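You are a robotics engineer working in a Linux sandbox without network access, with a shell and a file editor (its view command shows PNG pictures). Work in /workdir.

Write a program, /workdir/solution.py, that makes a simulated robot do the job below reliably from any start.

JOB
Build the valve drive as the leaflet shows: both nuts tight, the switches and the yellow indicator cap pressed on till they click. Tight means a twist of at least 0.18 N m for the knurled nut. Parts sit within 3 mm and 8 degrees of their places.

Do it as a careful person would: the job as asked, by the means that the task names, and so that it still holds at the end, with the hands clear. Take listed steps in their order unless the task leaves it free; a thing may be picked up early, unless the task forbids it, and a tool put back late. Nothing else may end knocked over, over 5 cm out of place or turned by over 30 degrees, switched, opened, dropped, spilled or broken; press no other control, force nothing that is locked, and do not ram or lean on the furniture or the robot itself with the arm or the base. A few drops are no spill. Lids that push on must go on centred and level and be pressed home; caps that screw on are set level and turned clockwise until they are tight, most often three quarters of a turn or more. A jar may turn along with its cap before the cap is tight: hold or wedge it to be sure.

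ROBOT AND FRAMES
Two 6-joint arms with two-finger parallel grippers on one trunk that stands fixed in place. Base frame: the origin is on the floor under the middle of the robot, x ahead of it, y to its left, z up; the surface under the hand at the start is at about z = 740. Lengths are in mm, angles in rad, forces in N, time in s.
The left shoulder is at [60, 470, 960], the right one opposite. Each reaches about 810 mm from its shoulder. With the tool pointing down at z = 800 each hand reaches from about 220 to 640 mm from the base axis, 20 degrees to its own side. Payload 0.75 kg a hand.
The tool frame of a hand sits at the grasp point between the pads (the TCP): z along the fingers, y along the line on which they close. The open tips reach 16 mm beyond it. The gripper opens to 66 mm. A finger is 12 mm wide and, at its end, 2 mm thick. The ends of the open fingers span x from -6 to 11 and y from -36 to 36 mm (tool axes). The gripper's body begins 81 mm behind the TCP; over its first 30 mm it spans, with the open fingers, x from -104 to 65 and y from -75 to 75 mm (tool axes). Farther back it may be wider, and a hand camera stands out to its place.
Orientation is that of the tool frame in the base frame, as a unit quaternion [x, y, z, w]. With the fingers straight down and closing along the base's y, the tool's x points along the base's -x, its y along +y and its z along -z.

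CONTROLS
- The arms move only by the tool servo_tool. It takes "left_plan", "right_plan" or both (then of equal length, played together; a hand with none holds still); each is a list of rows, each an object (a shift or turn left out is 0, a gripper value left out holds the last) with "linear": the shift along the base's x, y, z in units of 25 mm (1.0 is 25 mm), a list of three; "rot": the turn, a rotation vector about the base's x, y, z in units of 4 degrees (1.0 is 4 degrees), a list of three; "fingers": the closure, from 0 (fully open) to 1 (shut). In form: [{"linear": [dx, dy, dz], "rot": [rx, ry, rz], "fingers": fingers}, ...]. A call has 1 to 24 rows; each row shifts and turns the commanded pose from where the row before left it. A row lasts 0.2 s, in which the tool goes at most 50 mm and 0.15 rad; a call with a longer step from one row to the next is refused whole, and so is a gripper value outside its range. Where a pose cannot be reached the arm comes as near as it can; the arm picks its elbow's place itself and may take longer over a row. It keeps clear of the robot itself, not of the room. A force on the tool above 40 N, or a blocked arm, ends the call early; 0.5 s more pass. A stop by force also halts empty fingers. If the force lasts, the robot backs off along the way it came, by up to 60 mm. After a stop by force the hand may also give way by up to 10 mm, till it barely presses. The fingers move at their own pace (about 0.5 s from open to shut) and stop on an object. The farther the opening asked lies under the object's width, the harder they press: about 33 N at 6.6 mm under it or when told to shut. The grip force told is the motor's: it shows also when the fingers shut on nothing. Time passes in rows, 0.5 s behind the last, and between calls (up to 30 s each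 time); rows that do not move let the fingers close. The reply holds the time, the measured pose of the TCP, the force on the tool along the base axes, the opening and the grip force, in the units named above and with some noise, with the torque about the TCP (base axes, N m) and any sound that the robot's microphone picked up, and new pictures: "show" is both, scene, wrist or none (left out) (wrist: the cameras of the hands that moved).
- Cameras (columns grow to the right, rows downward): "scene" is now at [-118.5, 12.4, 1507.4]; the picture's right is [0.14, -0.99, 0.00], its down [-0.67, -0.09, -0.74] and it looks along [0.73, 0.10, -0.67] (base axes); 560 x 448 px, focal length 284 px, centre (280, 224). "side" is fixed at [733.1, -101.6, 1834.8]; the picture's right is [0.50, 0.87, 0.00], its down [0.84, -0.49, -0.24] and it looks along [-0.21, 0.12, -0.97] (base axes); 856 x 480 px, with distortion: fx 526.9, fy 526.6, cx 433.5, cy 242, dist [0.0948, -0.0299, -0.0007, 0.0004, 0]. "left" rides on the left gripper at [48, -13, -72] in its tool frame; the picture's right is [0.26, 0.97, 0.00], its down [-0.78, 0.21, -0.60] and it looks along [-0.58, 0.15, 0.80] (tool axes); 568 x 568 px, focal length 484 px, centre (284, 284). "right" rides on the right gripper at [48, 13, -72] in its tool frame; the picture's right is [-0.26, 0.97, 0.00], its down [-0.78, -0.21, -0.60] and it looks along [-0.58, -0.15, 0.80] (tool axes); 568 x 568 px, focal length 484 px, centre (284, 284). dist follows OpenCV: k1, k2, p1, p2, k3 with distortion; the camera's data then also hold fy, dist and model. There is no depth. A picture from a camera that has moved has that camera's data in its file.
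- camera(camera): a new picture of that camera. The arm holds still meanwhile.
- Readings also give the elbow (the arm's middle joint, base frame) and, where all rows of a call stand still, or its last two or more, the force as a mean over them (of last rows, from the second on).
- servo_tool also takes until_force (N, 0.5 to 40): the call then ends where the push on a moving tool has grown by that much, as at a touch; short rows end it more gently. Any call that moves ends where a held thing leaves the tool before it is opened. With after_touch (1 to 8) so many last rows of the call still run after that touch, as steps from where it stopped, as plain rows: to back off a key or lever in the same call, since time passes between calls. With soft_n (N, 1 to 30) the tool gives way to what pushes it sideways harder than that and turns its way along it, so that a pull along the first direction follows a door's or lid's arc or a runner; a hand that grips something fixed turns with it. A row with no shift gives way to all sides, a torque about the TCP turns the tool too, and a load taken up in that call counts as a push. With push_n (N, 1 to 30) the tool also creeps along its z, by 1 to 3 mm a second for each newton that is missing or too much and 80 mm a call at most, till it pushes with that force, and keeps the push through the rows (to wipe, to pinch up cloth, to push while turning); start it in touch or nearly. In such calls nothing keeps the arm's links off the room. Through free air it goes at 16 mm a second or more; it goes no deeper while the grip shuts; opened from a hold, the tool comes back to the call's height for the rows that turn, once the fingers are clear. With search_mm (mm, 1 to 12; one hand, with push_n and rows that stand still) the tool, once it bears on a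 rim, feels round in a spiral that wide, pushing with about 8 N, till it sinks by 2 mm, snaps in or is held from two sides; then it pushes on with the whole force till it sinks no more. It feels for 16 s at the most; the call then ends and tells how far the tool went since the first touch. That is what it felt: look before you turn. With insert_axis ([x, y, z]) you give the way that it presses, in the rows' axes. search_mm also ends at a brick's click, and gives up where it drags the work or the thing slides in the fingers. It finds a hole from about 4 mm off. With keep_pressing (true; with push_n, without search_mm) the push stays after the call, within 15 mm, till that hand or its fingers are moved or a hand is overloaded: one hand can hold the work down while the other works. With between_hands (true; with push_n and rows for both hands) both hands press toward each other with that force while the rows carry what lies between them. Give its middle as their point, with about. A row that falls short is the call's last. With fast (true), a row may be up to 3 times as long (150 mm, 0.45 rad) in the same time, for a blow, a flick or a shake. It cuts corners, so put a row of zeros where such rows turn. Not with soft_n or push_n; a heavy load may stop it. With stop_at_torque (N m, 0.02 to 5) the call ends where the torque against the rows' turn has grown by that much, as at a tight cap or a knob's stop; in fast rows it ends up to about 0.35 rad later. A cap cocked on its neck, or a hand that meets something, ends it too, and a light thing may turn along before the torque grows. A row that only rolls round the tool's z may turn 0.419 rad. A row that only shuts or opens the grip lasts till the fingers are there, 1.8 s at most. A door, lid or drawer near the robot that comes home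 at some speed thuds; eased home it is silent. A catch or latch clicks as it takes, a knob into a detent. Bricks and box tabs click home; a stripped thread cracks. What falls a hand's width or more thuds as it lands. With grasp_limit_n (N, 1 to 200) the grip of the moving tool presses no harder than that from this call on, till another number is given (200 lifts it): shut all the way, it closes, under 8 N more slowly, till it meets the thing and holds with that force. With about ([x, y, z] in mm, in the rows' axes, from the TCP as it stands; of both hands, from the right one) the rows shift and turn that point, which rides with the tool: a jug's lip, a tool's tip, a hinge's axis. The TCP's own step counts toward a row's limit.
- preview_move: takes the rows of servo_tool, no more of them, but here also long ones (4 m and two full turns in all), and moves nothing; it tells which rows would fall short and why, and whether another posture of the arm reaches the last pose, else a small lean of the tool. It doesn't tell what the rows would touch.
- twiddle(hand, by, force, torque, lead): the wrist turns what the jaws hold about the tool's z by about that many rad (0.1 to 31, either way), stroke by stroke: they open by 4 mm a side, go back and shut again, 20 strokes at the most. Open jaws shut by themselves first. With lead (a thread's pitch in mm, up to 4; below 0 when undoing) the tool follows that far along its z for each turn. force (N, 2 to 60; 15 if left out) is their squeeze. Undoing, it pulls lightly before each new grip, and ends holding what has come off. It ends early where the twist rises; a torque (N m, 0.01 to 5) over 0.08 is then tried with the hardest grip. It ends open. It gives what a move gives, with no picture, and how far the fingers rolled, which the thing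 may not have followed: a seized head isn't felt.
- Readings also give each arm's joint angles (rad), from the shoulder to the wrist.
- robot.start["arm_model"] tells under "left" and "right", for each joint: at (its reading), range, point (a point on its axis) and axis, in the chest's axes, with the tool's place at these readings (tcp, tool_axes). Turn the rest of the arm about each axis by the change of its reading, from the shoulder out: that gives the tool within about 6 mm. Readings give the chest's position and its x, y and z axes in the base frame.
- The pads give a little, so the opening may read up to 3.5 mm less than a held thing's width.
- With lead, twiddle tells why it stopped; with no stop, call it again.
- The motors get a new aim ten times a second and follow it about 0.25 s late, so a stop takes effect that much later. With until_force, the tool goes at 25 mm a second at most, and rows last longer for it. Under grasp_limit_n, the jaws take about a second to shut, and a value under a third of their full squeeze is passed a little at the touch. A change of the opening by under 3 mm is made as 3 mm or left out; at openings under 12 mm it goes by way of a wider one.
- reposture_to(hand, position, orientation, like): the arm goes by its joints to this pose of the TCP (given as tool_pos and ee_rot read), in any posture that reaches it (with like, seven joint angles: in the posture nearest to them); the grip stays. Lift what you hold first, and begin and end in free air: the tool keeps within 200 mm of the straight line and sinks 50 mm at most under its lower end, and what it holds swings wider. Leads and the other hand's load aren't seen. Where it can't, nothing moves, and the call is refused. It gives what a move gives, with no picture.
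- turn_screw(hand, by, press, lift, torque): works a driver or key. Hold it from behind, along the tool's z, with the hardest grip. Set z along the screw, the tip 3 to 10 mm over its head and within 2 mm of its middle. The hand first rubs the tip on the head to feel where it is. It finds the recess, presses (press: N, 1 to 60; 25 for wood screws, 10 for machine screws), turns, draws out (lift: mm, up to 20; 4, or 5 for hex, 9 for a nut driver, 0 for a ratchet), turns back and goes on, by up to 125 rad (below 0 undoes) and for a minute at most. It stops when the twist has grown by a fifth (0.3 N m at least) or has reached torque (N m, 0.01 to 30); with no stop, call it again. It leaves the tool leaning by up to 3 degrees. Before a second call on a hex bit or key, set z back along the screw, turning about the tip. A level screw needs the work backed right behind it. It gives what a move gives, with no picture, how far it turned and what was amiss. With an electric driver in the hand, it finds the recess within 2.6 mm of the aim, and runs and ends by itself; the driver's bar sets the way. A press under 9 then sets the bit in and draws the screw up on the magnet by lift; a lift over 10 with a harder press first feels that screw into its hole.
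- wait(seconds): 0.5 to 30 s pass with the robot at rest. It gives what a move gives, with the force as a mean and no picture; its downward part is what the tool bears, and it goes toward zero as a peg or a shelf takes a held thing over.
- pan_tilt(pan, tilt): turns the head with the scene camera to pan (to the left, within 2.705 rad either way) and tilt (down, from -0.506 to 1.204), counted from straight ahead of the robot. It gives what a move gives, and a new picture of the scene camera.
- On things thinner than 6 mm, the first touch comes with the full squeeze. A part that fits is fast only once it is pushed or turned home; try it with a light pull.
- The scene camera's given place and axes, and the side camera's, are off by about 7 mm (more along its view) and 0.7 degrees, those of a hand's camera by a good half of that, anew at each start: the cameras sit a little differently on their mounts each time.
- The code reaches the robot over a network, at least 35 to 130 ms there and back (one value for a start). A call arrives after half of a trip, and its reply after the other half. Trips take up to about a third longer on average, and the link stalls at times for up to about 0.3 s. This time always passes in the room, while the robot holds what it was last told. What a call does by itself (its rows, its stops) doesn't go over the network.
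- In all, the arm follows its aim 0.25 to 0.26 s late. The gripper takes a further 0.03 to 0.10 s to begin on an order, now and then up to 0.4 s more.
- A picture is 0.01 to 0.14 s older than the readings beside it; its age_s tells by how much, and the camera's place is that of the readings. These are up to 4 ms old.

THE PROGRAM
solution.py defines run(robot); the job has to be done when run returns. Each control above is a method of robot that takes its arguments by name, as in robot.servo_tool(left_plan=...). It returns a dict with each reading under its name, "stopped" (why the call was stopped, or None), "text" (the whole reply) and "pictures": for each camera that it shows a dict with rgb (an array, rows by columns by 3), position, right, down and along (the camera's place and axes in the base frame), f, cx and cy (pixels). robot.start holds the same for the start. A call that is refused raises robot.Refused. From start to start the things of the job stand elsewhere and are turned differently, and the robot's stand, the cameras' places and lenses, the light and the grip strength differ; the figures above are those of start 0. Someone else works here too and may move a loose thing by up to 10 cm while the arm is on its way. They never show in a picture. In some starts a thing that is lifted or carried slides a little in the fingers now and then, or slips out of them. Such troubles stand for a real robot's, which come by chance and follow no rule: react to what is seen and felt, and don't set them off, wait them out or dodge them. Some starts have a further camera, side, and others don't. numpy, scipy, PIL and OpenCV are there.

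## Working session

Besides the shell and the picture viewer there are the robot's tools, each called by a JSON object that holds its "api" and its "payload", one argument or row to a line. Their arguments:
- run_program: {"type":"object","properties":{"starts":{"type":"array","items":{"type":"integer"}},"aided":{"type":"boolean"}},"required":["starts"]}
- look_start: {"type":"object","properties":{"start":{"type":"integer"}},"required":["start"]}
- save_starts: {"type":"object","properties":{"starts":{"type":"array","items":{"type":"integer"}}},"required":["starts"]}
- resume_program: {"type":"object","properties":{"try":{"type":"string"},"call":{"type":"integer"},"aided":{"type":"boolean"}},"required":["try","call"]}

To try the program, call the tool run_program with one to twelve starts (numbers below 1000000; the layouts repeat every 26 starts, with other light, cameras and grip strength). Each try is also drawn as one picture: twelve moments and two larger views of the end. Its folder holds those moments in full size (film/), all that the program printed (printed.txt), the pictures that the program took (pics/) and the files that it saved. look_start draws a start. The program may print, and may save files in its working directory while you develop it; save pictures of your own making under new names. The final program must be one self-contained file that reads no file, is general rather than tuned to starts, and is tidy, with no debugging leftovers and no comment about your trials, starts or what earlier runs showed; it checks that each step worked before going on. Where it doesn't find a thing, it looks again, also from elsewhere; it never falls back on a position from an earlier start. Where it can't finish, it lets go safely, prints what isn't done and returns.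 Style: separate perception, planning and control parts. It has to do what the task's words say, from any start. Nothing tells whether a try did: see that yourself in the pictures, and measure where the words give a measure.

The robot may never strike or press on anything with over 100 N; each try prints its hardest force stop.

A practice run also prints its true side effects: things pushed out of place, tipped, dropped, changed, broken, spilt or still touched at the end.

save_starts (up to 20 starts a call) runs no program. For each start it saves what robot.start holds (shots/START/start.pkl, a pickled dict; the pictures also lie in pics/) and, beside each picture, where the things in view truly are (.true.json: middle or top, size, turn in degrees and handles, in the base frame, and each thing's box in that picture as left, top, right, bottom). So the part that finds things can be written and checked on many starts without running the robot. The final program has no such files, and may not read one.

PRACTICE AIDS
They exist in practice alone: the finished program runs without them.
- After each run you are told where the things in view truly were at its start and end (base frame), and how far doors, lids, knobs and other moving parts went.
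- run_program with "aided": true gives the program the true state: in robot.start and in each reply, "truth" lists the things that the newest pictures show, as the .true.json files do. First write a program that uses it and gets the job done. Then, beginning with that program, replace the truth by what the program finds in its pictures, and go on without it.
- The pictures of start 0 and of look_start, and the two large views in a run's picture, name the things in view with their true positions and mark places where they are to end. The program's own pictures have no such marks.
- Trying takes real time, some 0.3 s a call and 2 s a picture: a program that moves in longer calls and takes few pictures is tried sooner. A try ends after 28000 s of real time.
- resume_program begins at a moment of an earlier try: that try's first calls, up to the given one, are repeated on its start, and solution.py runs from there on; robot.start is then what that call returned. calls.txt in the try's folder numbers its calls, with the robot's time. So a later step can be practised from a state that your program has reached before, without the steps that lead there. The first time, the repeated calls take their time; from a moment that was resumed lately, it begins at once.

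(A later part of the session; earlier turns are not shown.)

View /tmp/m.png

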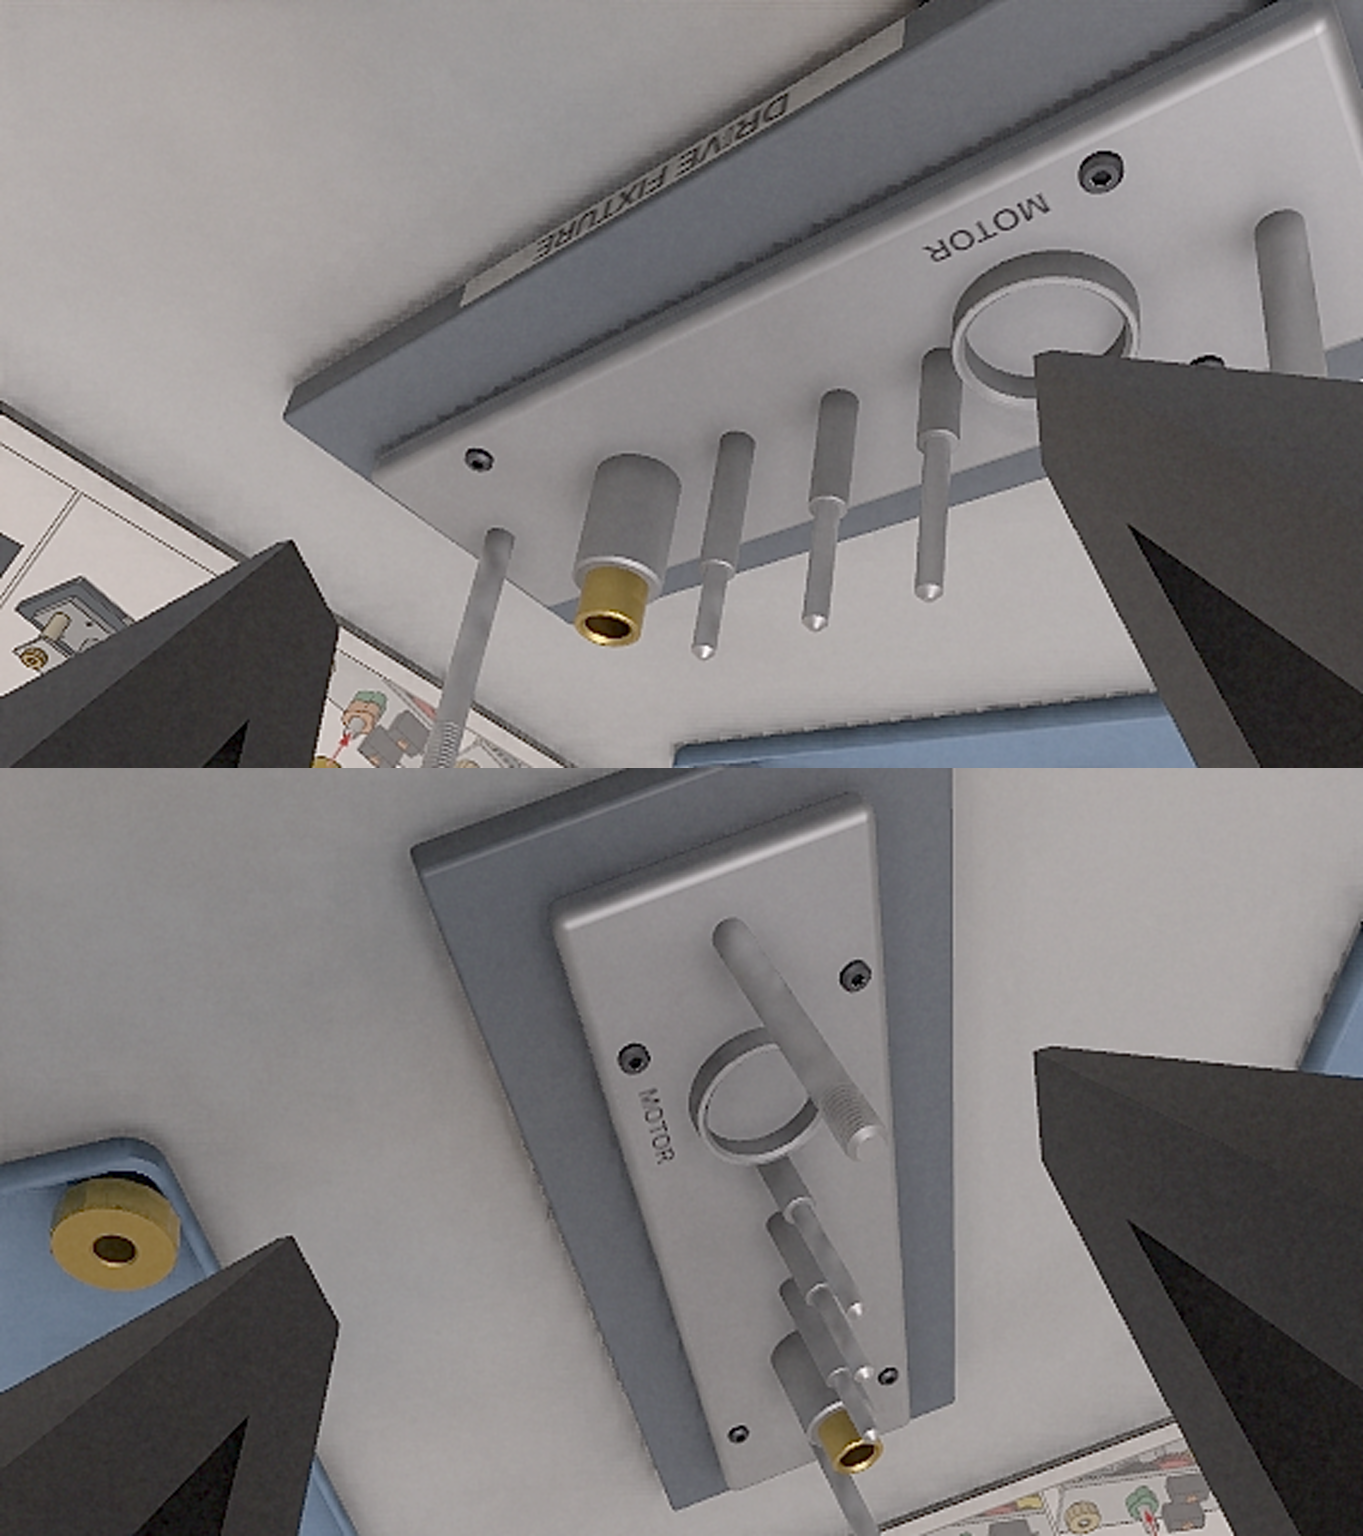

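```bash
cd /workdir; cat > /tmp/ba.py <<'E'
import json,numpy as np
from scipy.optimize import least_squares
from scipy.spatial.transform import Rotation as Rot
d0=dict(zs=10,sx=78,sy=26,zp=20,px=112,py=35,xm=-62,zr=26,x1=-38,x2=-13,x3=14,zt=72,z1=42,z2=50,z3=58,xb=47,zb=65,zbo=55,xp=100)
A=[((287,417),'125,-55,zs'),((1101,174),'-sx,-sy,zp+1'),((479,461),'sx,-sy,zp+1'),((1325,22),'-px,-py,zp'),((372,476),'px,-py,zp'),((553,607),'px,py,zp'),((1045,343),'xm,0,zr'),((929,597),'x1,0,zt'),((814,626),'x2,0,zt'),((703,654),'x3,0,zt'),((937,441),'x1,0,z1'),((827,506),'x2,0,z2'),((718,568),'x3,0,z3'),((608,626),'xb,0,zb'),((617,577),'xb,0,zbo'),((1279,232),'-xp,0,zp'),((499,540),'xp,0,zp'),((941,363),'x1,0,zp'),((839,402),'x2,0,zp'),((737,444),'x3,0,zp')]
B=[((417,872),'-125,-55,zs'),((674,1509),'125,-55,zs'),((954,1402),'125,55,zs'),((634,1060),'-sx,-sy,zp+1'),((856,977),'-sx,sy,zp+1'),((739,1435),'sx,-sy,zp+1'),((888,1378),'sx,sy,zp+1'),((562,928),'-px,-py,zp'),((872,818),'-px,py,zp'),((728,1490),'px,-py,zp'),((732,938),'-xp,0,zp'),((866,1142),'-xp,0,95'),((856,1311),'x1,0,zt'),((865,1378),'x2,0,zt'),((872,1438),'x3,0,zt'),((857,1455),'xb,0,zb'),((757,1101),'xm,0,zr')]
obs=[[(np.array(u)/2.4,e) for u,e in A],[(np.array([u[0]/2.4,(u[1]-768)/2.4+30]),e) for u,e in B]]
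cams=[json.load(open(f'runs/007_start0/pics/{n}_right.json')) for n in('093','107')]
Rc=Rot.from_euler('z',9,degrees=True).as_matrix(); c=np.array([476,11,740.])
def res(x):
    d=dict(zip(d0,x[12:])); o=[]
    for k in range(2):
        cm=cams[k]; R=Rot.from_rotvec(x[6*k:6*k+3]).as_matrix()@np.array([cm['right'],cm['down'],cm['along']]).T; p=cm['position']+x[6*k+3:6*k+6]
        for u,e in obs[k]:
            q=R.T@(Rc@np.array(eval(e,dict(d)))+c-p); o+=list(q[:2]/q[2]*484.4+284-u)
    return np.array(o)
s=least_squares(res,np.r_[np.zeros(12),list(d0.values())])
print({k:round(float(v),1) for k,v in zip(d0,s.x[12:])},np.std(s.fun))
print(np.degrees(s.x[:3]),s.x[3:6],np.degrees(s.x[6:9]),s.x[9:12])
E
python3 /tmp/ba.py
```

```text
{'zs': 13.5, 'sx': 76.2, 'sy': 26.3, 'zp': 24.8, 'px': 110.5, 'py': 33.3, 'xm': -55.1, 'zr': 29.3, 'x1': -33.7, 'x2': -9.5, 'x3': 17.5, 'zt': 80.8, 'z1': 45.0, 'z2': 52.1, 'z3': 59.1, 'xb': 47.7, 'zb': 66.0, 'zbo': 52.6, 'xp': 96.1} 0.7527588240293025
[-0.66070419 -0.90518417  0.99193747] [-2.89940476 -1.52426904  2.70729811] [-0.3565567  -1.02640959  1.04828926] [-4.03036592  0.72763408  4.53957732]
```

```bash
cd /workdir; P=runs/007_start0/pics; L=($(ls $P/*left.png)); python3 - <<'E'
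import pickle,cv2,numpy as np,sys
sys.path.insert(0,'dev'); from kin import *
S=pickle.load(open('runs/007_start0/shots.pkl','rb'))
for h in('left','right'):
    o=[]
    for s in S:
        if s['h']==h:
            p=s['pic']; R=Rot.from_quat(s['r'][h+'_ee_rot']).as_matrix(); C=np.array([p['right'],p['down'],p['along']]).T
            o.append(np.r_[R.T@(p['position']-s['r'][h+'_tool_pos']),(R.T@C).T.ravel()])
    print(h,np.round(np.median(o,0),4),[s['r'][h+'_gripper_width'] for s in S if s['h']==h and s['tag']=='finger'])
F=[s for s in S if s['h']=='left' and s['tag']=='finger']
ims=[cv2.resize((255*np.clip(F[i]['pic']['rgb'][100:,:,::-1]/130.,0,1)**.8).astype(np.uint8),None,fx=1.5,fy=1.5) for i in (0,4)]
cv2.imwrite('/tmp/m.png',np.hstack(ims))
E
```

```text
left [ 4.83707e+01 -1.28317e+01 -7.19649e+01  2.54900e-01  9.67000e-01
  8.00000e-04 -7.76200e-01  2.05100e-01 -5.96200e-01 -5.76500e-01
  1.51700e-01  8.02900e-01] [65.9, 55.9, 45.9, 35.9, 25.9, 17.0, 5.9, 0.0]
right [ 4.82261e+01  1.30452e+01 -7.20750e+01 -2.56900e-01  9.66400e-01
  9.00000e-04 -7.75600e-01 -2.06000e-01 -5.97000e-01 -5.76600e-01
 -1.54100e-01  8.02300e-01] [65.9, 55.9, 45.9, 35.9, 25.9, 17.0, 5.9, 0.0]
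```

View /tmp/m.png

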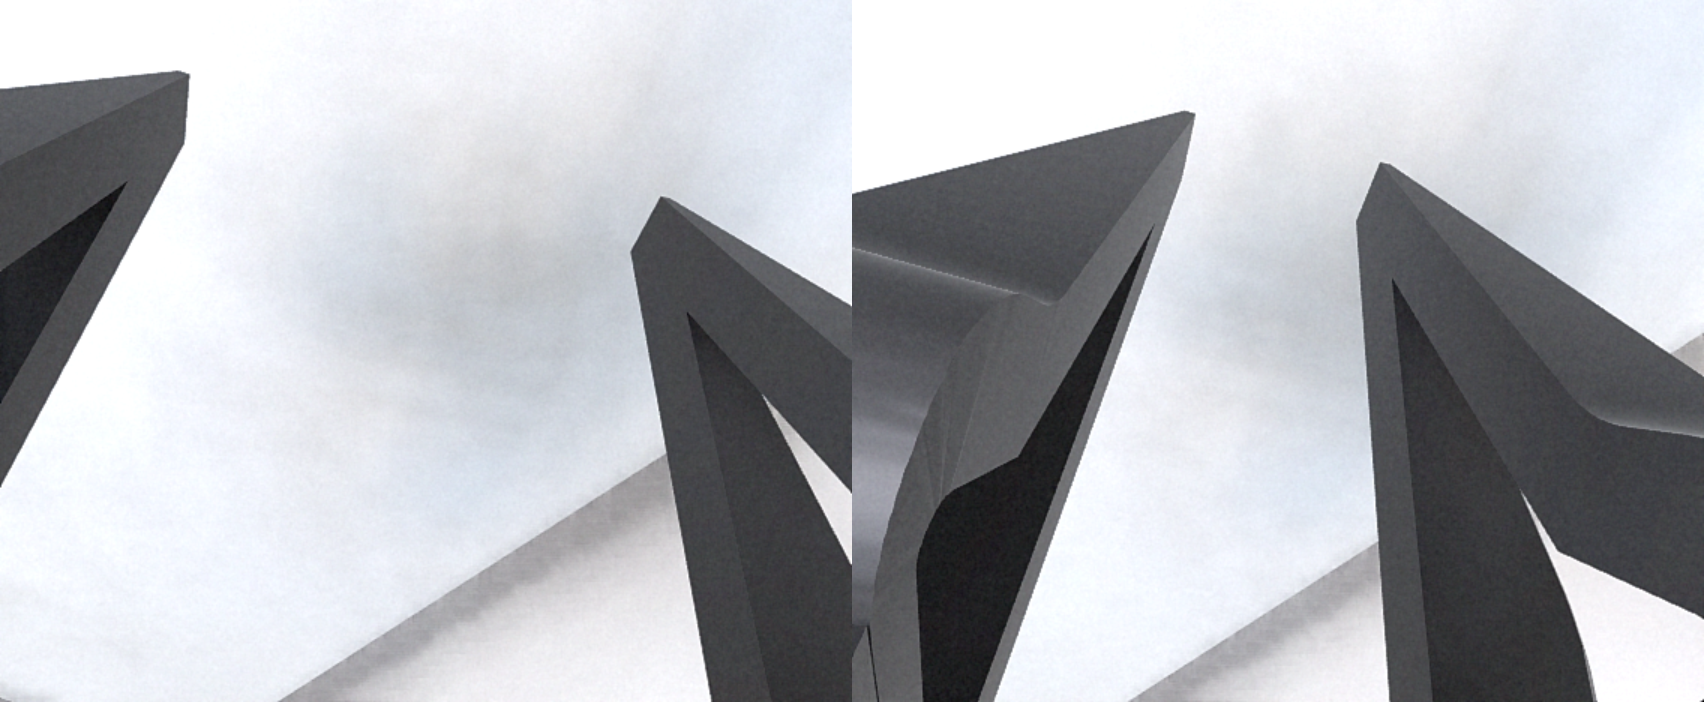

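```bash
cd /workdir; mkdir -p src; cat > src/s10_geometry.py <<'E'
import itertools

import cv2
import numpy as np
from scipy.optimize import least_squares
from scipy.spatial import ConvexHull
from scipy.spatial.transform import Rotation

# =====================================================================================
# Geometry: poses are 4 x 4 matrices, lengths are mm, angles are rad
# =====================================================================================

DEG = np.pi / 180
X, Y, Z = np.eye(3)


def rot_x(a):
    c, s = np.cos(a), np.sin(a)
    return np.array([[1, 0, 0], [0, c, -s], [0, s, c]])


def rot_y(a):
    c, s = np.cos(a), np.sin(a)
    return np.array([[c, 0, s], [0, 1, 0], [-s, 0, c]])


def rot_z(a):
    c, s = np.cos(a), np.sin(a)
    return np.array([[c, -s, 0], [s, c, 0], [0, 0, 1]])


def rot(vector):
    return cv2.Rodrigues(np.asarray(vector, float))[0]


def rotvec(R):
    return Rotation.from_matrix(R).as_rotvec()


def pose(p=(0, 0, 0), R=None):
    T = np.eye(4)
    T[:3, 3] = p
    if R is not None:
        T[:3, :3] = R
    return T


def inv(T):
    return pose(-T[:3, :3].T @ T[:3, 3], T[:3, :3].T)


def apply(T, points):
    return np.asarray(points, float) @ T[:3, :3].T + T[:3, 3]


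def nudged(T, step):
    """T shifted by step[:3] and turned about its own origin by step[3:] (parent's axes)."""
    return pose(T[:3, 3] + step[:3], rot(step[3:]) @ T[:3, :3])


def shifted(T, shift):
    return pose(T[:3, 3] + shift, T[:3, :3])


def turned(T, vector, centre):
    """T turned by a rotation vector about a point."""
    R = rot(vector)
    return pose(centre + R @ (T[:3, 3] - centre), R @ T[:3, :3])


def gap(goal, T):
    """The step that nudges T onto goal."""
    return np.r_[goal[:3, 3] - T[:3, 3], rotvec(goal[:3, :3] @ T[:3, :3].T)]


def norm(v):
    return float(np.linalg.norm(v))


def unit(v):
    return v / max(norm(v), 1e-9)


def wrap(angle, period=2 * np.pi):
    return (angle + period / 2) % period - period / 2


def heading(v):
    return float(np.arctan2(v[1], v[0]))


def angle_between(a, b):
    return float(np.arccos(np.clip(unit(a) @ unit(b), -1, 1)))


def shortest_turn(a, b):
    """Rotation vector that takes direction a to direction b."""
    return unit(np.cross(a, b)) * angle_between(a, b)


def skew(v):
    return np.array([[0, -v[2], v[1]], [v[2], 0, -v[0]], [-v[1], v[0], 0]])


class Body:
    """A rigid shape: convex solids that hide and collide, and edges that show in pictures."""

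    def __init__(self):
        self.cylinders = np.zeros((0, 5))    # x, y, radius, bottom, top
        self.hulls = []                      # (corners, planes)
        self.outlines = np.zeros((0, 6))     # cylinders whose sides show, and their weight
        self.points = np.zeros((0, 3))
        self.tangents = np.zeros((0, 3))
        self.weights = np.zeros(0)

    def edge(self, points, tangents, weight):
        if weight:
            self.points = np.vstack([self.points, points])
            self.tangents = np.vstack([self.tangents, np.broadcast_to(tangents, points.shape)])
            self.weights = np.r_[self.weights, np.full(len(points), float(weight))]
        return self

    def line(self, a, b, count, weight=1.0):
        a, b = np.array(a, float), np.array(b, float)
        along = (np.arange(count)[:, None] + 0.5) / count
        return self.edge(a + along * (b - a), unit(b - a), weight)

    def circle(self, x, y, z, radius, count=32, weight=1.0, arc=(0, 2 * np.pi)):
        a = arc[0] + (arc[1] - arc[0]) * (np.arange(count) + 0.5) / count
        c, s, o = np.cos(a), np.sin(a), np.zeros(count)
        return self.edge(np.c_[x + radius * c, y + radius * s, z + o], np.c_[-s, c, o], weight)

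    def cylinder(self, x, y, radius, bottom, top, sides=1.0):
        self.cylinders = np.vstack([self.cylinders, [x, y, radius, bottom, top]])
        if sides:
            self.outlines = np.vstack([self.outlines, [x, y, radius, bottom, top, sides]])
        return self

    def hull(self, corners):
        corners = np.array(corners, float)
        planes = np.unique(ConvexHull(corners).equations.round(5), axis=0)
        self.hulls.append((corners, planes))
        return self

    def box(self, xs, ys, zs):
        return self.hull(list(itertools.product(xs, ys, zs)))

    def rectangle(self, xs, ys, z, counts, weight=1.0):
        for y in ys:
            self.line((xs[0], y, z), (xs[1], y, z), counts[0], weight)
        for x in xs:
            self.line((x, ys[0], z), (x, ys[1], z), counts[1], weight)
        return self

    def add(self, other, T, weight=1.0):
        """Join another body at pose T, which has to keep its cylinders upright."""
        def moved(rows):
            rows = rows.copy()
            rows[:, :2] = rows[:, :2] @ T[:2, :2].T + T[:2, 3]
            rows[:, 3:5] += T[2, 3]
            return rows
        self.cylinders = np.vstack([self.cylinders, moved(other.cylinders)])
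        for corners, planes in other.hulls:
            self.hulls.append((apply(T, corners), planes @ inv(T)))
        if weight:
            self.outlines = np.vstack([self.outlines, moved(other.outlines) * [1, 1, 1, 1, 1, weight]])
            self.points = np.vstack([self.points, apply(T, other.points)])
            self.tangents = np.vstack([self.tangents, other.tangents @ T[:3, :3].T])
            self.weights = np.r_[self.weights, other.weights * weight]
        return self

    def edges(self, eye, per_side=8):
        """All edge samples as seen from eye, with the sides of the cylinders."""
        x, y, radius, bottom, top, weight = self.outlines.T
        away = np.hypot(eye[0] - x, eye[1] - y)
        half = np.arccos(np.clip(radius / np.maximum(away, 1e-6), 0, 1))
        angle = np.arctan2(eye[1] - y, eye[0] - x)[:, None] + half[:, None] * [-1, 1]
        sides = np.empty((len(x), 2, per_side, 3))
        sides[..., 0] = (x[:, None] + radius[:, None] * np.cos(angle))[..., None]
        sides[..., 1] = (y[:, None] + radius[:, None] * np.sin(angle))[..., None]
        along = (np.arange(per_side) + 1) / (per_side + 1)
        sides[..., 2] = (bottom[:, None] + (top - bottom)[:, None] * along)[:, None]
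        weight = np.repeat(weight * (away > 1.5 * radius), 2 * per_side)
        sides = sides.reshape(-1, 3)
        return (np.vstack([self.points, sides]),
                np.vstack([self.tangents, np.tile(Z, (len(sides), 1))]),
                np.r_[self.weights, weight])

    def hides(self, points, eye, margin=-0.15):
        """Which of the points lie behind the solids, grown by margin, as seen from eye."""
        ray = eye - points
        ray[np.abs(ray) < 1e-9] = 1e-9
        hidden = np.zeros(len(points), bool)
        if len(self.cylinders):
            x, y, radius, bottom, top = self.cylinders.T
            ox, oy = points[:, :1] - x, points[:, 1:2] - y
            a = ray[:, :1] ** 2 + ray[:, 1:2] ** 2
            b = (ox * ray[:, :1] + oy * ray[:, 1:2]) / a
            root = np.sqrt(np.maximum(b * b - (ox * ox + oy * oy - (radius + margin) ** 2) / a, 0))
            low = (bottom - margin - points[:, 2:]) / ray[:, 2:]
            high = (top + margin - points[:, 2:]) / ray[:, 2:]
            enter = np.maximum(np.maximum(-b - root, np.minimum(low, high)), 0)
            leave = np.minimum(np.minimum(-b + root, np.maximum(low, high)), 1)
            hidden |= (leave > enter).any(1)
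        for _, planes in self.hulls:
            height = points @ planes[:, :3].T + planes[:, 3] - margin
            rate = ray @ planes[:, :3].T
            cross = -height / np.where(np.abs(rate) < 1e-9, 1e-9, rate)
            enter = np.where(rate <= -1e-9, cross, 0).max(1)
            leave = np.where(rate > -1e-9, cross, 1).min(1)
            hidden |= np.minimum(leave, 1) > np.maximum(enter, 0)
        return hidden

    def distance(self, points):
        """Signed distance of points from the solids (a lower bound near the corners of hulls)."""
        nearest = np.full(points.shape[:-1], np.inf)
        if len(self.cylinders):
            x, y, radius, bottom, top = self.cylinders.T
            out = np.hypot(points[..., :1] - x, points[..., 1:2] - y) - radius
            up = np.maximum(bottom - points[..., 2:], points[..., 2:] - top)
            apart = np.hypot(np.maximum(out, 0), np.maximum(up, 0))
            nearest = (apart + np.minimum(np.maximum(out, up), 0)).min(-1)
        for _, planes in self.hulls:
            nearest = np.minimum(nearest, (points @ planes[:, :3].T + planes[:, 3]).max(-1))
        return nearest
E
cat > src/s30_tracking.py <<'E'
from s10_geometry import *  # LINK

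# =====================================================================================
# Perception: fitting a known shape to the edges of a picture
# =====================================================================================

OPPONENT = np.array([[0.33, 0.34, 0.33], [0.8, -0.8, 0.0], [0.4, 0.4, -0.8]], np.float32)
EDGE_CONTRAST = 0.02     # slope of log brightness per pixel that counts as half an edge
DIRECTIONS = 8


class Picture:
    """One camera picture with its lens, its colour slopes and what is known to be in front."""

    def __init__(self, shot):
        self.rgb = np.asarray(shot["rgb"])
        self.height, self.width = self.rgb.shape[:2]
        self.focal = float(shot["f"])
        self.centre = np.array([shot["cx"], shot["cy"]], float) - 0.5
        axes = np.array([shot["right"], shot["down"], shot["along"]], float).T
        self.reading = pose(shot["position"], Rotation.from_matrix(axes).as_matrix())
        self.camera = self.reading       # best belief of the camera's pose in the room
        self.blockers = []               # (body, pose in the camera's frame, margin)
        smooth = cv2.GaussianBlur(self.rgb.astype(np.float32), (0, 0), 0.7)
        self.colour = np.log(smooth + 16) @ OPPONENT.T
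        self.slope_u = cv2.Scharr(self.colour, cv2.CV_32F, 1, 0, scale=1 / 32)
        self.slope_v = cv2.Scharr(self.colour, cv2.CV_32F, 0, 1, scale=1 / 32)
        self._ridges = {}

    def project(self, points):
        return points[..., :2] / np.maximum(points[..., 2:], 1.0) * self.focal + self.centre

    def rays(self, pixels):
        flat = (np.asarray(pixels, float) - self.centre) / self.focal
        return np.concatenate([flat, np.ones(flat.shape[:-1] + (1,))], -1)

    def shows(self, points, border=3):
        """Which points (camera frame) are in the picture and not behind a blocker."""
        pixels = self.project(points)
        seen = (points[:, 2] > 20) & (pixels > border).all(1)
        seen &= (pixels < [self.width - 1 - border, self.height - 1 - border]).all(1)
        for body, T, margin in self.blockers:
            back = inv(T)
            seen[seen] = ~body.hides(apply(back, points[seen]), back[:3, 3], margin)
        return seen

    def sample(self, image, pixels):
        pixels = pixels.astype(np.float32)
        return cv2.remap(image, pixels[..., 0], pixels[..., 1], cv2.INTER_LINEAR,
                         borderMode=cv2.BORDER_REPLICATE)

    def profiles(self, pixels, normals, offsets):
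        """Edge strength across each sample, for edges that run the expected way."""
        tangents = normals[:, ::-1] * [-1, 1]
        line = pixels[:, None] + offsets[None, :, None] * normals[:, None]
        du = sum(self.sample(self.slope_u, line + s * tangents[:, None]) for s in (-1, 0, 1)) / 3
        dv = sum(self.sample(self.slope_v, line + s * tangents[:, None]) for s in (-1, 0, 1)) / 3
        nu, nv = normals[:, 0, None, None], normals[:, 1, None, None]
        across = np.linalg.norm(du * nu + dv * nv, axis=-1)
        along = np.linalg.norm(dv * nu - du * nv, axis=-1)
        return across, np.maximum(across - 1.2 * along, 0)

    def ridges(self, spread):
        """Per direction, how near each pixel is to an edge across that direction."""
        if not self._ridges:
            uu, vv = (self.slope_u ** 2).sum(-1), (self.slope_v ** 2).sum(-1)
            uv = (self.slope_u * self.slope_v).sum(-1)
            layers = []
            for a in np.arange(DIRECTIONS) * np.pi / DIRECTIONS:
                c, s = np.float32(np.cos(a)), np.float32(np.sin(a))
                across = np.maximum(c * c * uu + 2 * c * s * uv + s * s * vv, 0)
                along = np.maximum(uu + vv - across, 0)
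                strength = np.maximum(np.sqrt(across) - 1.5 * np.sqrt(along) - 0.003, 0)
                layers.append(strength / (strength + EDGE_CONTRAST))
            self._ridges[0] = layers
        if spread not in self._ridges:
            disc = cv2.getStructuringElement(cv2.MORPH_ELLIPSE, (2 * spread - 1,) * 2)
            layers = [cv2.GaussianBlur(cv2.dilate(layer, disc), (0, 0), 0.7 * spread)
                      for layer in self._ridges[0]]
            layers = np.array(layers)
            self._ridges[spread] = layers - 0.5 * layers.mean(0)
        return self._ridges[spread]


class Fit:
    """A body's pose in the camera's frame, what the edges tell of it, and how well they agree."""

    def __init__(self, T, information=None, agreement=0.0, support=0.0):
        self.pose = T
        self.information = np.zeros((6, 6)) if information is None else information
        self.agreement = agreement       # share of the expected edges that were found
        self.support = support           # their summed weight


def visible_edges(picture, body, T):
    """Index, camera-frame point, pixel, pixel normal and weight of each edge sample in view."""
    eye = inv(T)[:3, 3]
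    points, tangents, weights = body.edges(eye)
    index = np.flatnonzero(weights > 0)
    index = index[picture.shows(apply(T, points[index]))]
    index = index[~body.hides(points[index], eye)]
    seen = apply(T, points[index])
    pixels = picture.project(seen)
    run = picture.project(seen + 0.01 * tangents[index] @ T[:3, :3].T) - pixels
    normals = run[:, ::-1] * [1, -1] / np.maximum(np.linalg.norm(run, axis=1), 1e-9)[:, None]
    return index, seen, pixels, normals, weights[index]


def edge_candidates(picture, pixels, normals, reach, keep=4):
    """Offsets and strengths (0 to 1) of the clearest edges across each sample."""
    step = 0.5 if reach <= 5 else 1.0
    offsets = np.arange(-reach, reach + step / 2, step)
    across, clear = picture.profiles(pixels, normals, offsets)
    before, here, after = across[:, :-2], across[:, 1:-1], across[:, 2:]
    strength = np.maximum(clear[:, 1:-1] - 0.003, 0) * ((here >= before) & (here > after))
    place = offsets[1:-1] + 0.5 * step * (before - after) / np.minimum(before - 2 * here + after, -1e-9)
    best = np.argsort(-strength, axis=1)[:, :keep]
    strength = np.take_along_axis(strength, best, 1)
    place = np.where(strength > 0, np.take_along_axis(place, best, 1), 0)
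    return place, strength / (strength + EDGE_CONTRAST)


def edge_jacobian(picture, seen, normals, origin):
    """Pixels that each sample moves along its normal per unit of a nudge."""
    scale = picture.focal / seen[:, 2]
    shift = np.c_[normals, -(normals * seen[:, :2]).sum(1) / seen[:, 2]] * scale[:, None]
    return np.c_[shift, np.cross(seen - origin, shift)]


def refine(picture, body, T, expected, covariance, reaches=(8, 4, 3)):
    """Pull the pose T onto the picture's edges, held by a prior (expected, covariance)."""
    prior = np.linalg.inv(covariance)
    for reach in reaches:
        _, seen, pixels, normals, weights = visible_edges(picture, body, T)
        if len(seen) < 8:
            return Fit(expected)
        place, strength = edge_candidates(picture, pixels, normals, reach)
        J = edge_jacobian(picture, seen, normals, T[:3, 3])
        pull = prior @ gap(expected, T)
        step = np.zeros(6)
        for spread in np.geomspace(reach / 2, max(reach / 5, 0.7), 5):
            miss = place - (J @ step)[:, None]
            share = strength * np.exp(-0.5 * (miss / spread) ** 2)
            share /= share.sum(1, keepdims=True) + 0.15
            trust = weights / (2.0 * max(spread, 1.0) ** 2)
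            information = (J.T * (trust * share.sum(1))) @ J
            step = np.linalg.solve(information + prior, J.T @ (trust * (share * place).sum(1)) + pull)
        T = nudged(T, step)
    near = np.exp(-0.5 * (place - (J @ step)[:, None]) ** 2)
    support = float(weights @ (np.minimum(2 * strength, 1) * near).max(1))
    return Fit(T, information, support / weights.sum(), support)


def search(picture, body, expected, covariance, rng, keep=3, count=1500):
    """Likely poses within the prior, found by drawing many and narrowing down on the best."""
    _, seen, _, normals, weights = visible_edges(picture, body, expected)
    if len(seen) < 8:
        return []
    some = rng.permutation(len(seen))[:250]
    arms, normals, weights = seen[some] - expected[:3, 3], normals[some], weights[some]
    layer = np.round(np.arctan2(normals[:, 1], normals[:, 0]) / np.pi * DIRECTIONS).astype(int) % DIRECTIONS
    root = np.linalg.cholesky(covariance)
    J = edge_jacobian(picture, seen[some], normals, expected[:3, 3])
    wander = np.sqrt(((J @ root) ** 2).sum(1).mean())
    arms = arms.astype(np.float32)

    def merit(draws, spread):
        steps = draws @ root.T
        turns = Rotation.from_rotvec(steps[:, 3:]).as_matrix().astype(np.float32)
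        origins = (expected[:3, 3] + steps[:, None, :3]).astype(np.float32)
        pixels = picture.project(arms @ turns.transpose(0, 2, 1) + origins) + 0.5
        u = np.clip(pixels[..., 0], 0, picture.width - 1).astype(int)
        v = np.clip(pixels[..., 1], 0, picture.height - 1).astype(int)
        return picture.ridges(spread)[layer, v, u] @ weights / weights.sum() - 0.002 * (draws ** 2).sum(1)

    # Draws are scattered most in the directions that move the edges least.
    moves, axes = np.linalg.eigh((J @ root).T @ (J @ root) / len(J))
    draws = np.vstack([np.zeros(6), rng.normal(size=(count, 6))])
    for spread in [s for s in (6, 6, 3, 3, 2) if s <= max(wander, 3)]:
        best = draws[np.argsort(-merit(draws, spread))[:40]]
        scatter = np.minimum(0.6 * spread / np.sqrt(np.maximum(moves, 1e-9)), 0.5)
        draws = np.vstack([best, np.repeat(best, 20, 0) + (rng.normal(size=(800, 6)) * scatter) @ axes.T])
    found = []
    for draw in draws[np.argsort(-merit(draws, 2))[:200]]:
        if all(np.sqrt(np.mean((J @ root @ (draw - other)) ** 2)) > 3 for other in found):
            found.append(draw)
            if len(found) == keep:
                break
    return [nudged(expected, root @ draw) for draw in found]


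def locate(picture, body, expected, covariance, rng, keep=3):
    """The best fit of a body near its expected pose in the camera's frame."""
    prior = np.linalg.inv(covariance)

    def merit(fit):
        off = gap(fit.pose, expected)
        return fit.agreement - 0.003 * off @ prior @ off
    starts = search(picture, body, expected, covariance, rng, keep)
    fits = [refine(picture, body, T, expected, covariance, (6, 3, 3)) for T in starts]
    return max(fits, key=merit, default=Fit(expected))


def spread_of(shift, turn, axes=np.eye(3)):
    """Covariance of a pose from its standard deviations along and about the given axes."""
    covariance = np.zeros((6, 6))
    covariance[:3, :3] = axes * (np.ones(3) * shift) ** 2 @ axes.T
    covariance[3:, 3:] = axes * (np.ones(3) * turn) ** 2 @ axes.T
    return covariance


def carried(covariance, lever):
    """Covariance of a point that lies at lever from the origin of an uncertain pose."""
    A = np.eye(6)
    A[:3, 3:] = -skew(lever)
    return A @ covariance @ A.T


def rotated(matrix, R):
    """A covariance or information matrix in other axes."""
    A = np.kron(np.eye(2), R)
    return A @ matrix @ A.T
E
cat > dev/viz.py <<'E'
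import sys; sys.path.insert(0,'/workdir/src')
from s30_tracking import *
def overlay(pic,items,scale=1.5,crop=None,gamma=.6,text=None):
    im=(255*(pic.rgb[...,::-1]/255.)**gamma).astype(np.uint8)
    im=cv2.resize(im,None,fx=scale,fy=scale,interpolation=cv2.INTER_CUBIC)
    for it in items:
        body,T=it[:2]; col=it[2] if len(it)>2 else (0,0,255)
        px=visible_edges(pic,body,T)[2]
        for u in (px+.5)*scale-.5: cv2.circle(im,tuple(np.round(u*8).astype(int)),6,col,-1,cv2.LINE_AA,3)
    if crop is not None:
        x0,y0,x1,y1=[int(c*scale) for c in crop]; im=im[max(y0,0):y1,max(x0,0):x1].copy()
    if text: cv2.putText(im,text,(4,16),0,.5,(0,255,255),1,cv2.LINE_AA)
    return im
def sheet(ims,cols,out='/tmp/m.png'):
    h=max(i.shape[0] for i in ims); w=max(i.shape[1] for i in ims); rows=(len(ims)+cols-1)//cols
    M=np.zeros((rows*h,cols*w,3),np.uint8)
    for k,i in enumerate(ims): M[k//cols*h:k//cols*h+i.shape[0],k%cols*w:k%cols*w+i.shape[1]]=i
    cv2.imwrite(out,M)
def bundle(build,dims,free,views,prior_w=None,rounds=3,verbose=True):
    """views: dict(pic,T,exp,cov,arg). Adjusts dims[free] and all poses."""
    for rd in range(rounds):
        obs=[]; H=np.zeros((len(free),)*2); g=np.zeros(len(free)); cache={}
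        def B(arg,k=None):
            if (arg,k) not in cache:
                d=dict(dims)
                if k: d[k]+=.01
                cache[arg,k]=build(d,arg)
            return cache[arg,k]
        for v in views:
            b=B(v.get('arg')); f=refine(v['pic'],b,v['T'],v['exp'],v['cov'],(4,3) if rd else (6,4,3)); v['T']=T=f.pose; v['fit']=f
            idx,seen,px,n,w=visible_edges(v['pic'],b,T)
            if len(idx)<8: continue
            place,st=edge_candidates(v['pic'],px,n,4); sp=max(.8,2.2-.35*rd)
            sh=st*np.exp(-.5*(place/sp)**2); sh/=sh.sum(1,keepdims=True)+.15; W=w*sh.sum(1)/2; r=(sh*place).sum(1)/np.maximum(sh.sum(1),1e-9)
            J=edge_jacobian(v['pic'],seen,n,T[:3,3]); eye=inv(T)[:3,3]
            D=np.array([((v['pic'].project(apply(T,B(v.get('arg'),k).edges(eye)[0][idx]))-px)*n).sum(1)/.01 for k in free]).T
            P=np.linalg.inv(v['cov']); A=(J.T*W)@J+P; C=(J.T*W)@D; bp=J.T@(W*r)+P@gap(v['exp'],T)
            H+=(D.T*W)@D-C.T@np.linalg.solve(A,C); g+=D.T@(W*r)-C.T@np.linalg.solve(A,bp); obs.append((v,A,C,bp))
        H+=np.eye(len(free))*2; s=np.linalg.solve(H,g)
        for k,x in zip(free,s): dims[k]+=x
        for v,A,C,bp in obs: v['T']=nudged(v['T'],np.linalg.solve(A,bp-C@s))
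        if verbose: print(rd,'agree %.3f'%np.mean([v['fit'].agreement for v in views]),'step %.2f'%np.abs(s).max())
    sd=np.sqrt(np.diag(np.linalg.inv(H)))
    print(' '.join('%s=%.2f(%.2f)'%(k,dims[k],e) for k,e in zip(free,sd)))
E
cat > /tmp/fing.py <<'E'
import sys,pickle; sys.path.insert(0,'/workdir/dev')
from viz import *
M=pose([48.3,-12.94,-72],Rotation.from_matrix(np.array([[.2559,.9667,0],[-.776,.2055,-.5966],[-.5766,.1529,.8026]]).T).as_matrix())
def bp(u,v,y):
    r=M[:3,:3]@np.array([(u/1.5-284)/484.4,(v/1.5+100-284)/484.4,1]); p=M[:3,3]+r*(y-M[1,3])/r[1]; return p.round(1)[[0,2]]
for n,a,b in (('A',(189,75),(661,197)),('B',(184,143),(631,253)),('H',(127,181),(687,311))): print(n,bp(*a,-33),bp(*b,33))
def ray(u,v): return M[:3,:3]@np.array([(u/1.5-284)/484.4,(v/1.5+100-284)/484.4,1])
for n,a,b in (('A',(189,75),(661,197)),('B',(184,143),(631,253)),('H',(127,181),(687,311))):
    s=np.linalg.lstsq(np.c_[ray(*b),-ray(*a)],[0,65.9,0],rcond=None)[0]; print(n,(M[:3,3]+s[0]*ray(*b)).round(1))
for n,p in (('E1',(711,701)),('E2',(851,360)),('h-',(772,701)),('h+',(851,492))): print(n,bp(*p,33))
print('E2end',bp(740,412,13))
E
python3 /tmp/fing.py
```

```text
A [ 7.6 16.5] [ 5.8 17.9]
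B [-2.1 16.5] [-4.3 18.1]
H [ 5.5 -7. ] [ 1.3 -2.3]
A [ 6.2 32.6 17.2]
B [-3.8 32.6 17.2]
H [ 2.5 31.8 -4.1]
E1 [-17.2 -40. ]
E2 [ 16.3 -26.6]
h- [ -8.6 -43.6]
h+ [  9.5 -35.1]
E2end [ 22.3 -42.6]
```

```bash
cd /workdir; cat > tools/fit_fingers.py <<'E'
import sys,pickle; sys.path.insert(0,'/workdir/dev')
from viz import *
def mount(h):
    s=-1 if h=='left' else 1
    al=unit(np.array([-.5766,-s*.1529,.8026])); r=unit(np.cross(Z,al))*-1
    return pose([48.3,s*12.94,-72],np.c_[r,np.cross(al,r),al])
d=dict(xa=6.2,xb=-3.8,zt=16.5,sa=.27,sb=.235,t0=1.5,st=.3,hx=2.5,hz=-4.1,ha=.225,hb=.28,w0=0.)
def build(d,w):
    b=Body(); g=lambda k:d[k]
    for s in(-1,1):
        y=s*(w/2+d['w0']); zt=d['zt']
        b.line((d['xa'],y,zt),(d['xb'],y,zt),8,1.5)
        b.line((d['xb'],y,zt),(d['xb']-50*d['sb'],y,zt-50),24)
        b.line((d['xa'],y,zt),(d['xa']+50*d['sa'],y,zt-50),16,.5)
        b.line((d['xa'],y+s*d['t0'],zt),(d['xa']+50*d['sa'],y+s*(d['t0']+50*d['st']),zt-50),24)
        b.line((d['hx'],y,d['hz']),(d['hx']+28*d['ha'],y,d['hz']-28),12,.5)
        b.line((d['hx'],y,d['hz']),(d['hx']-28*d['hb'],y,d['hz']-28),12,.5)
    return b
rng=np.random.default_rng(0); views=[]
def view(shot,h,w):
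    pic=Picture(shot); exp=inv(mount(h)); cov=carried(spread_of(2,.4*DEG),exp[:3,3])
    f=locate(pic,build(d,w),exp,cov,rng); views.append(dict(pic=pic,T=f.pose,exp=exp,cov=cov,arg=w,h=h))
for s in range(0,26,2):
    st=pickle.load(open(f'shots/{s}/start.pkl','rb'))
    for h in('left','right'): view(st['pictures'][h],h,st[h+'_gripper_width'])
n0=len(views)
for s in (0,3):
    for x in pickle.load(open(f'runs/007_start{s}/shots.pkl','rb')):
        w=x['r'][x['h']+'_gripper_width']
        if x['tag']=='finger' and w>30: view(x['pic'],x['h'],w)
bundle(build,d,[k for k in d],views,rounds=8)
G=np.array([gap(inv(v['T']),mount(v['h']))*[1,1,1,57.3,57.3,57.3] for v in views])
np.set_printoptions(precision=2,suppress=True)
print(G[:n0].mean(0),G[:n0].std(0)); print(G[n0:])
sheet([overlay(v['pic'],[(build(d,v['arg']),v['T'])],1) for v in (views[0],views[3],views[-1])],3)
E
python3 tools/fit_fingers.py
```

```text
0 agree 0.478 step 1.80
1 agree 0.517 step 0.83
2 agree 0.547 step 0.41
3 agree 0.570 step 0.34
4 agree 0.591 step 0.37
5 agree 0.602 step 0.22
6 agree 0.608 step 0.19
7 agree 0.610 step 0.15
xa=9.87(0.28) xb=0.09(0.30) zt=14.89(0.41) sa=0.25(0.00) sb=0.20(0.00) t0=0.53(0.11) st=0.30(0.00) hx=5.37(0.28) hz=-5.00(0.36) ha=0.25(0.00) hb=0.23(0.00) w0=-0.65(0.13)
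[ 0.86 -0.56 -0.62  0.13 -0.03 -0.14] [2.54 1.94 2.98 0.41 0.24 0.32]
[[ 1.5   1.78  1.88  0.16 -0.2  -0.43]
 [ 1.33 -0.22 -0.65  0.07  0.25 -1.15]
 [ 1.71  1.58 -0.46  1.   -0.07 -0.82]
 [-0.64 -0.17 -0.38 -0.29  1.09 -0.59]
 [ 1.68  0.68 -2.62 -0.32 -0.03  0.29]
 [ 0.95  1.38 -2.14 -0.    0.22  0.58]
 [-0.06  1.25 -1.78  0.03  0.67  0.51]
 [ 0.45 -0.75 -1.65 -1.12  0.27  0.33]
 [-3.8  -0.97  4.34  0.59 -0.34 -0.68]
 [-1.55 -1.88  1.24  0.53 -0.38  0.27]
 [-3.89  1.54  3.92  0.09 -0.04  0.22]
 [-1.86  2.09 -2.63  0.12  0.24  0.65]
 [-4.43  0.42  3.49 -0.52 -0.38  0.59]
 [-6.15 -1.15  7.78 -0.02 -0.08  0.14]
 [-3.19 -2.17 -0.31  0.38 -0.15 -0.47]
 [-6.18 -2.64  8.15 -0.93 -0.27 -0.01]]
```

View /tmp/m.png

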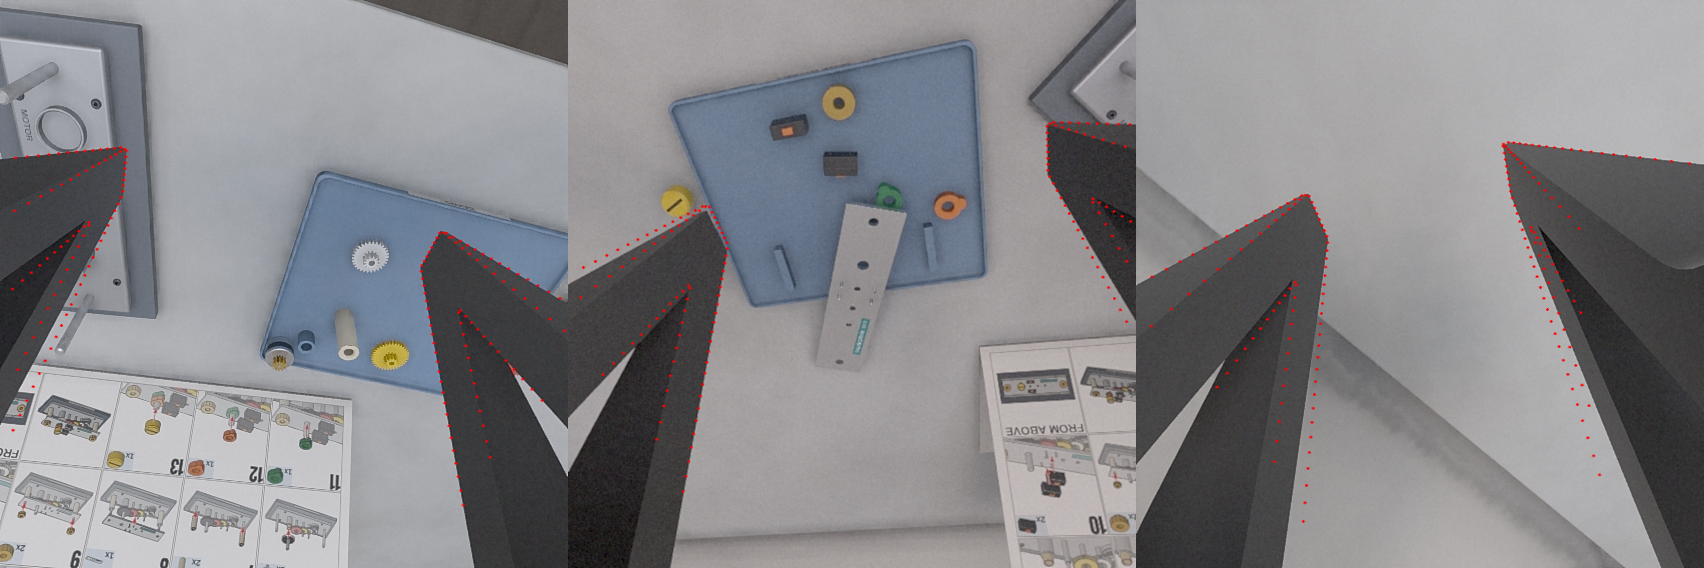

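```bash
cd /workdir; python3 - <<'E'
s=open('tools/fit_fingers.py').read()
i=s.index("d=dict(xa"); j=s.index("rng=np")
s=s[:i]+'''d=dict(xa=7.5,xb=-2.5,zt=16.,sa=.25,sb=.25,t0=1.,st=.3,hx=3,hz=-4.1,ha=.25,hb=.25,w0=-.3,sy=.05)
def build(d,w):
    b=Body()
    for s in(-1,1):
        zt=d['zt']; P=lambda x,z,t=0:(x,s*(w/2+d['w0']+(zt-z)*d['sy']+t),z)
        b.line(P(d['xa'],zt),P(d['xb'],zt),8,1.5)
        b.line(P(d['xb'],zt),P(d['xb']-50*d['sb'],zt-50),24)
        b.line(P(d['xa'],zt),P(d['xa']+50*d['sa'],zt-50),16,.5)
        b.line(P(d['xa'],zt,d['t0']),P(d['xa']+50*d['sa'],zt-50,d['t0']+50*d['st']),24)
        b.line(P(d['hx'],d['hz']),P(d['hx']+28*d['ha'],d['hz']-28),12,.5)
        b.line(P(d['hx'],d['hz']),P(d['hx']-28*d['hb'],d['hz']-28),12,.5)
    return b
'''+s[j:]
s=s.replace("bundle(build,d,[k for k in d],views,rounds=8)","""for it in range(3):
    bundle(build,d,[k for k in d],views,rounds=5,verbose=False)
    for v in views: v['T']=locate(v['pic'],build(d,v['arg']),v['exp'],v['cov'],rng).pose
bundle(build,d,[k for k in d],views,rounds=6)""").replace("print(G[n0:])","print(G[n0:n0+8])")
open('tools/fit_fingers.py','w').write(s)
E
python3 tools/fit_fingers.py
```

```text
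xa=9.21(0.27) xb=-0.77(0.29) zt=15.76(0.39) sa=0.20(0.00) sb=0.34(0.00) t0=1.62(0.10) st=0.34(0.00) hx=3.12(0.28) hz=-2.25(0.34) ha=0.21(0.00) hb=0.35(0.00) w0=-0.02(0.12) sy=0.09(0.00)
xa=9.41(0.27) xb=-0.60(0.29) zt=15.72(0.38) sa=0.20(0.00) sb=0.34(0.00) t0=1.58(0.10) st=0.34(0.00) hx=3.30(0.28) hz=-2.28(0.34) ha=0.21(0.00) hb=0.35(0.00) w0=-0.01(0.12) sy=0.09(0.00)
xa=9.42(0.27) xb=-0.59(0.29) zt=15.71(0.38) sa=0.20(0.00) sb=0.34(0.00) t0=1.58(0.10) st=0.34(0.00) hx=3.31(0.28) hz=-2.29(0.34) ha=0.21(0.00) hb=0.35(0.00) w0=-0.02(0.12) sy=0.09(0.00)
0 agree 0.929 step 0.28
1 agree 0.928 step 0.10
2 agree 0.928 step 0.06
3 agree 0.928 step 0.05
4 agree 0.929 step 0.08
5 agree 0.929 step 0.03
xa=9.50(0.27) xb=-0.46(0.29) zt=15.43(0.38) sa=0.20(0.00) sb=0.34(0.00) t0=1.63(0.10) st=0.34(0.00) hx=3.41(0.28) hz=-2.51(0.34) ha=0.20(0.00) hb=0.35(0.00) w0=-0.07(0.12) sy=0.09(0.00)
[ 0.9  -0.28 -1.2   0.11  0.   -0.08] [3.82 2.09 3.37 0.3  0.2  0.25]
[[ 2.98  0.25 -1.93  0.32 -0.2  -0.71]
 [ 2.88  0.42 -1.95  0.39 -0.13 -0.64]
 [ 2.79  0.5  -1.86  0.41 -0.08 -0.59]
 [ 2.64  0.74 -1.75  0.49 -0.   -0.48]
 [ 2.35  0.8  -3.79 -0.3  -0.02  0.03]
 [ 2.22  0.64 -3.8  -0.36  0.07 -0.02]
 [ 2.14  0.44 -3.75 -0.44  0.11 -0.1 ]
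 [ 1.99  0.29 -3.61 -0.49  0.18 -0.18]]
```

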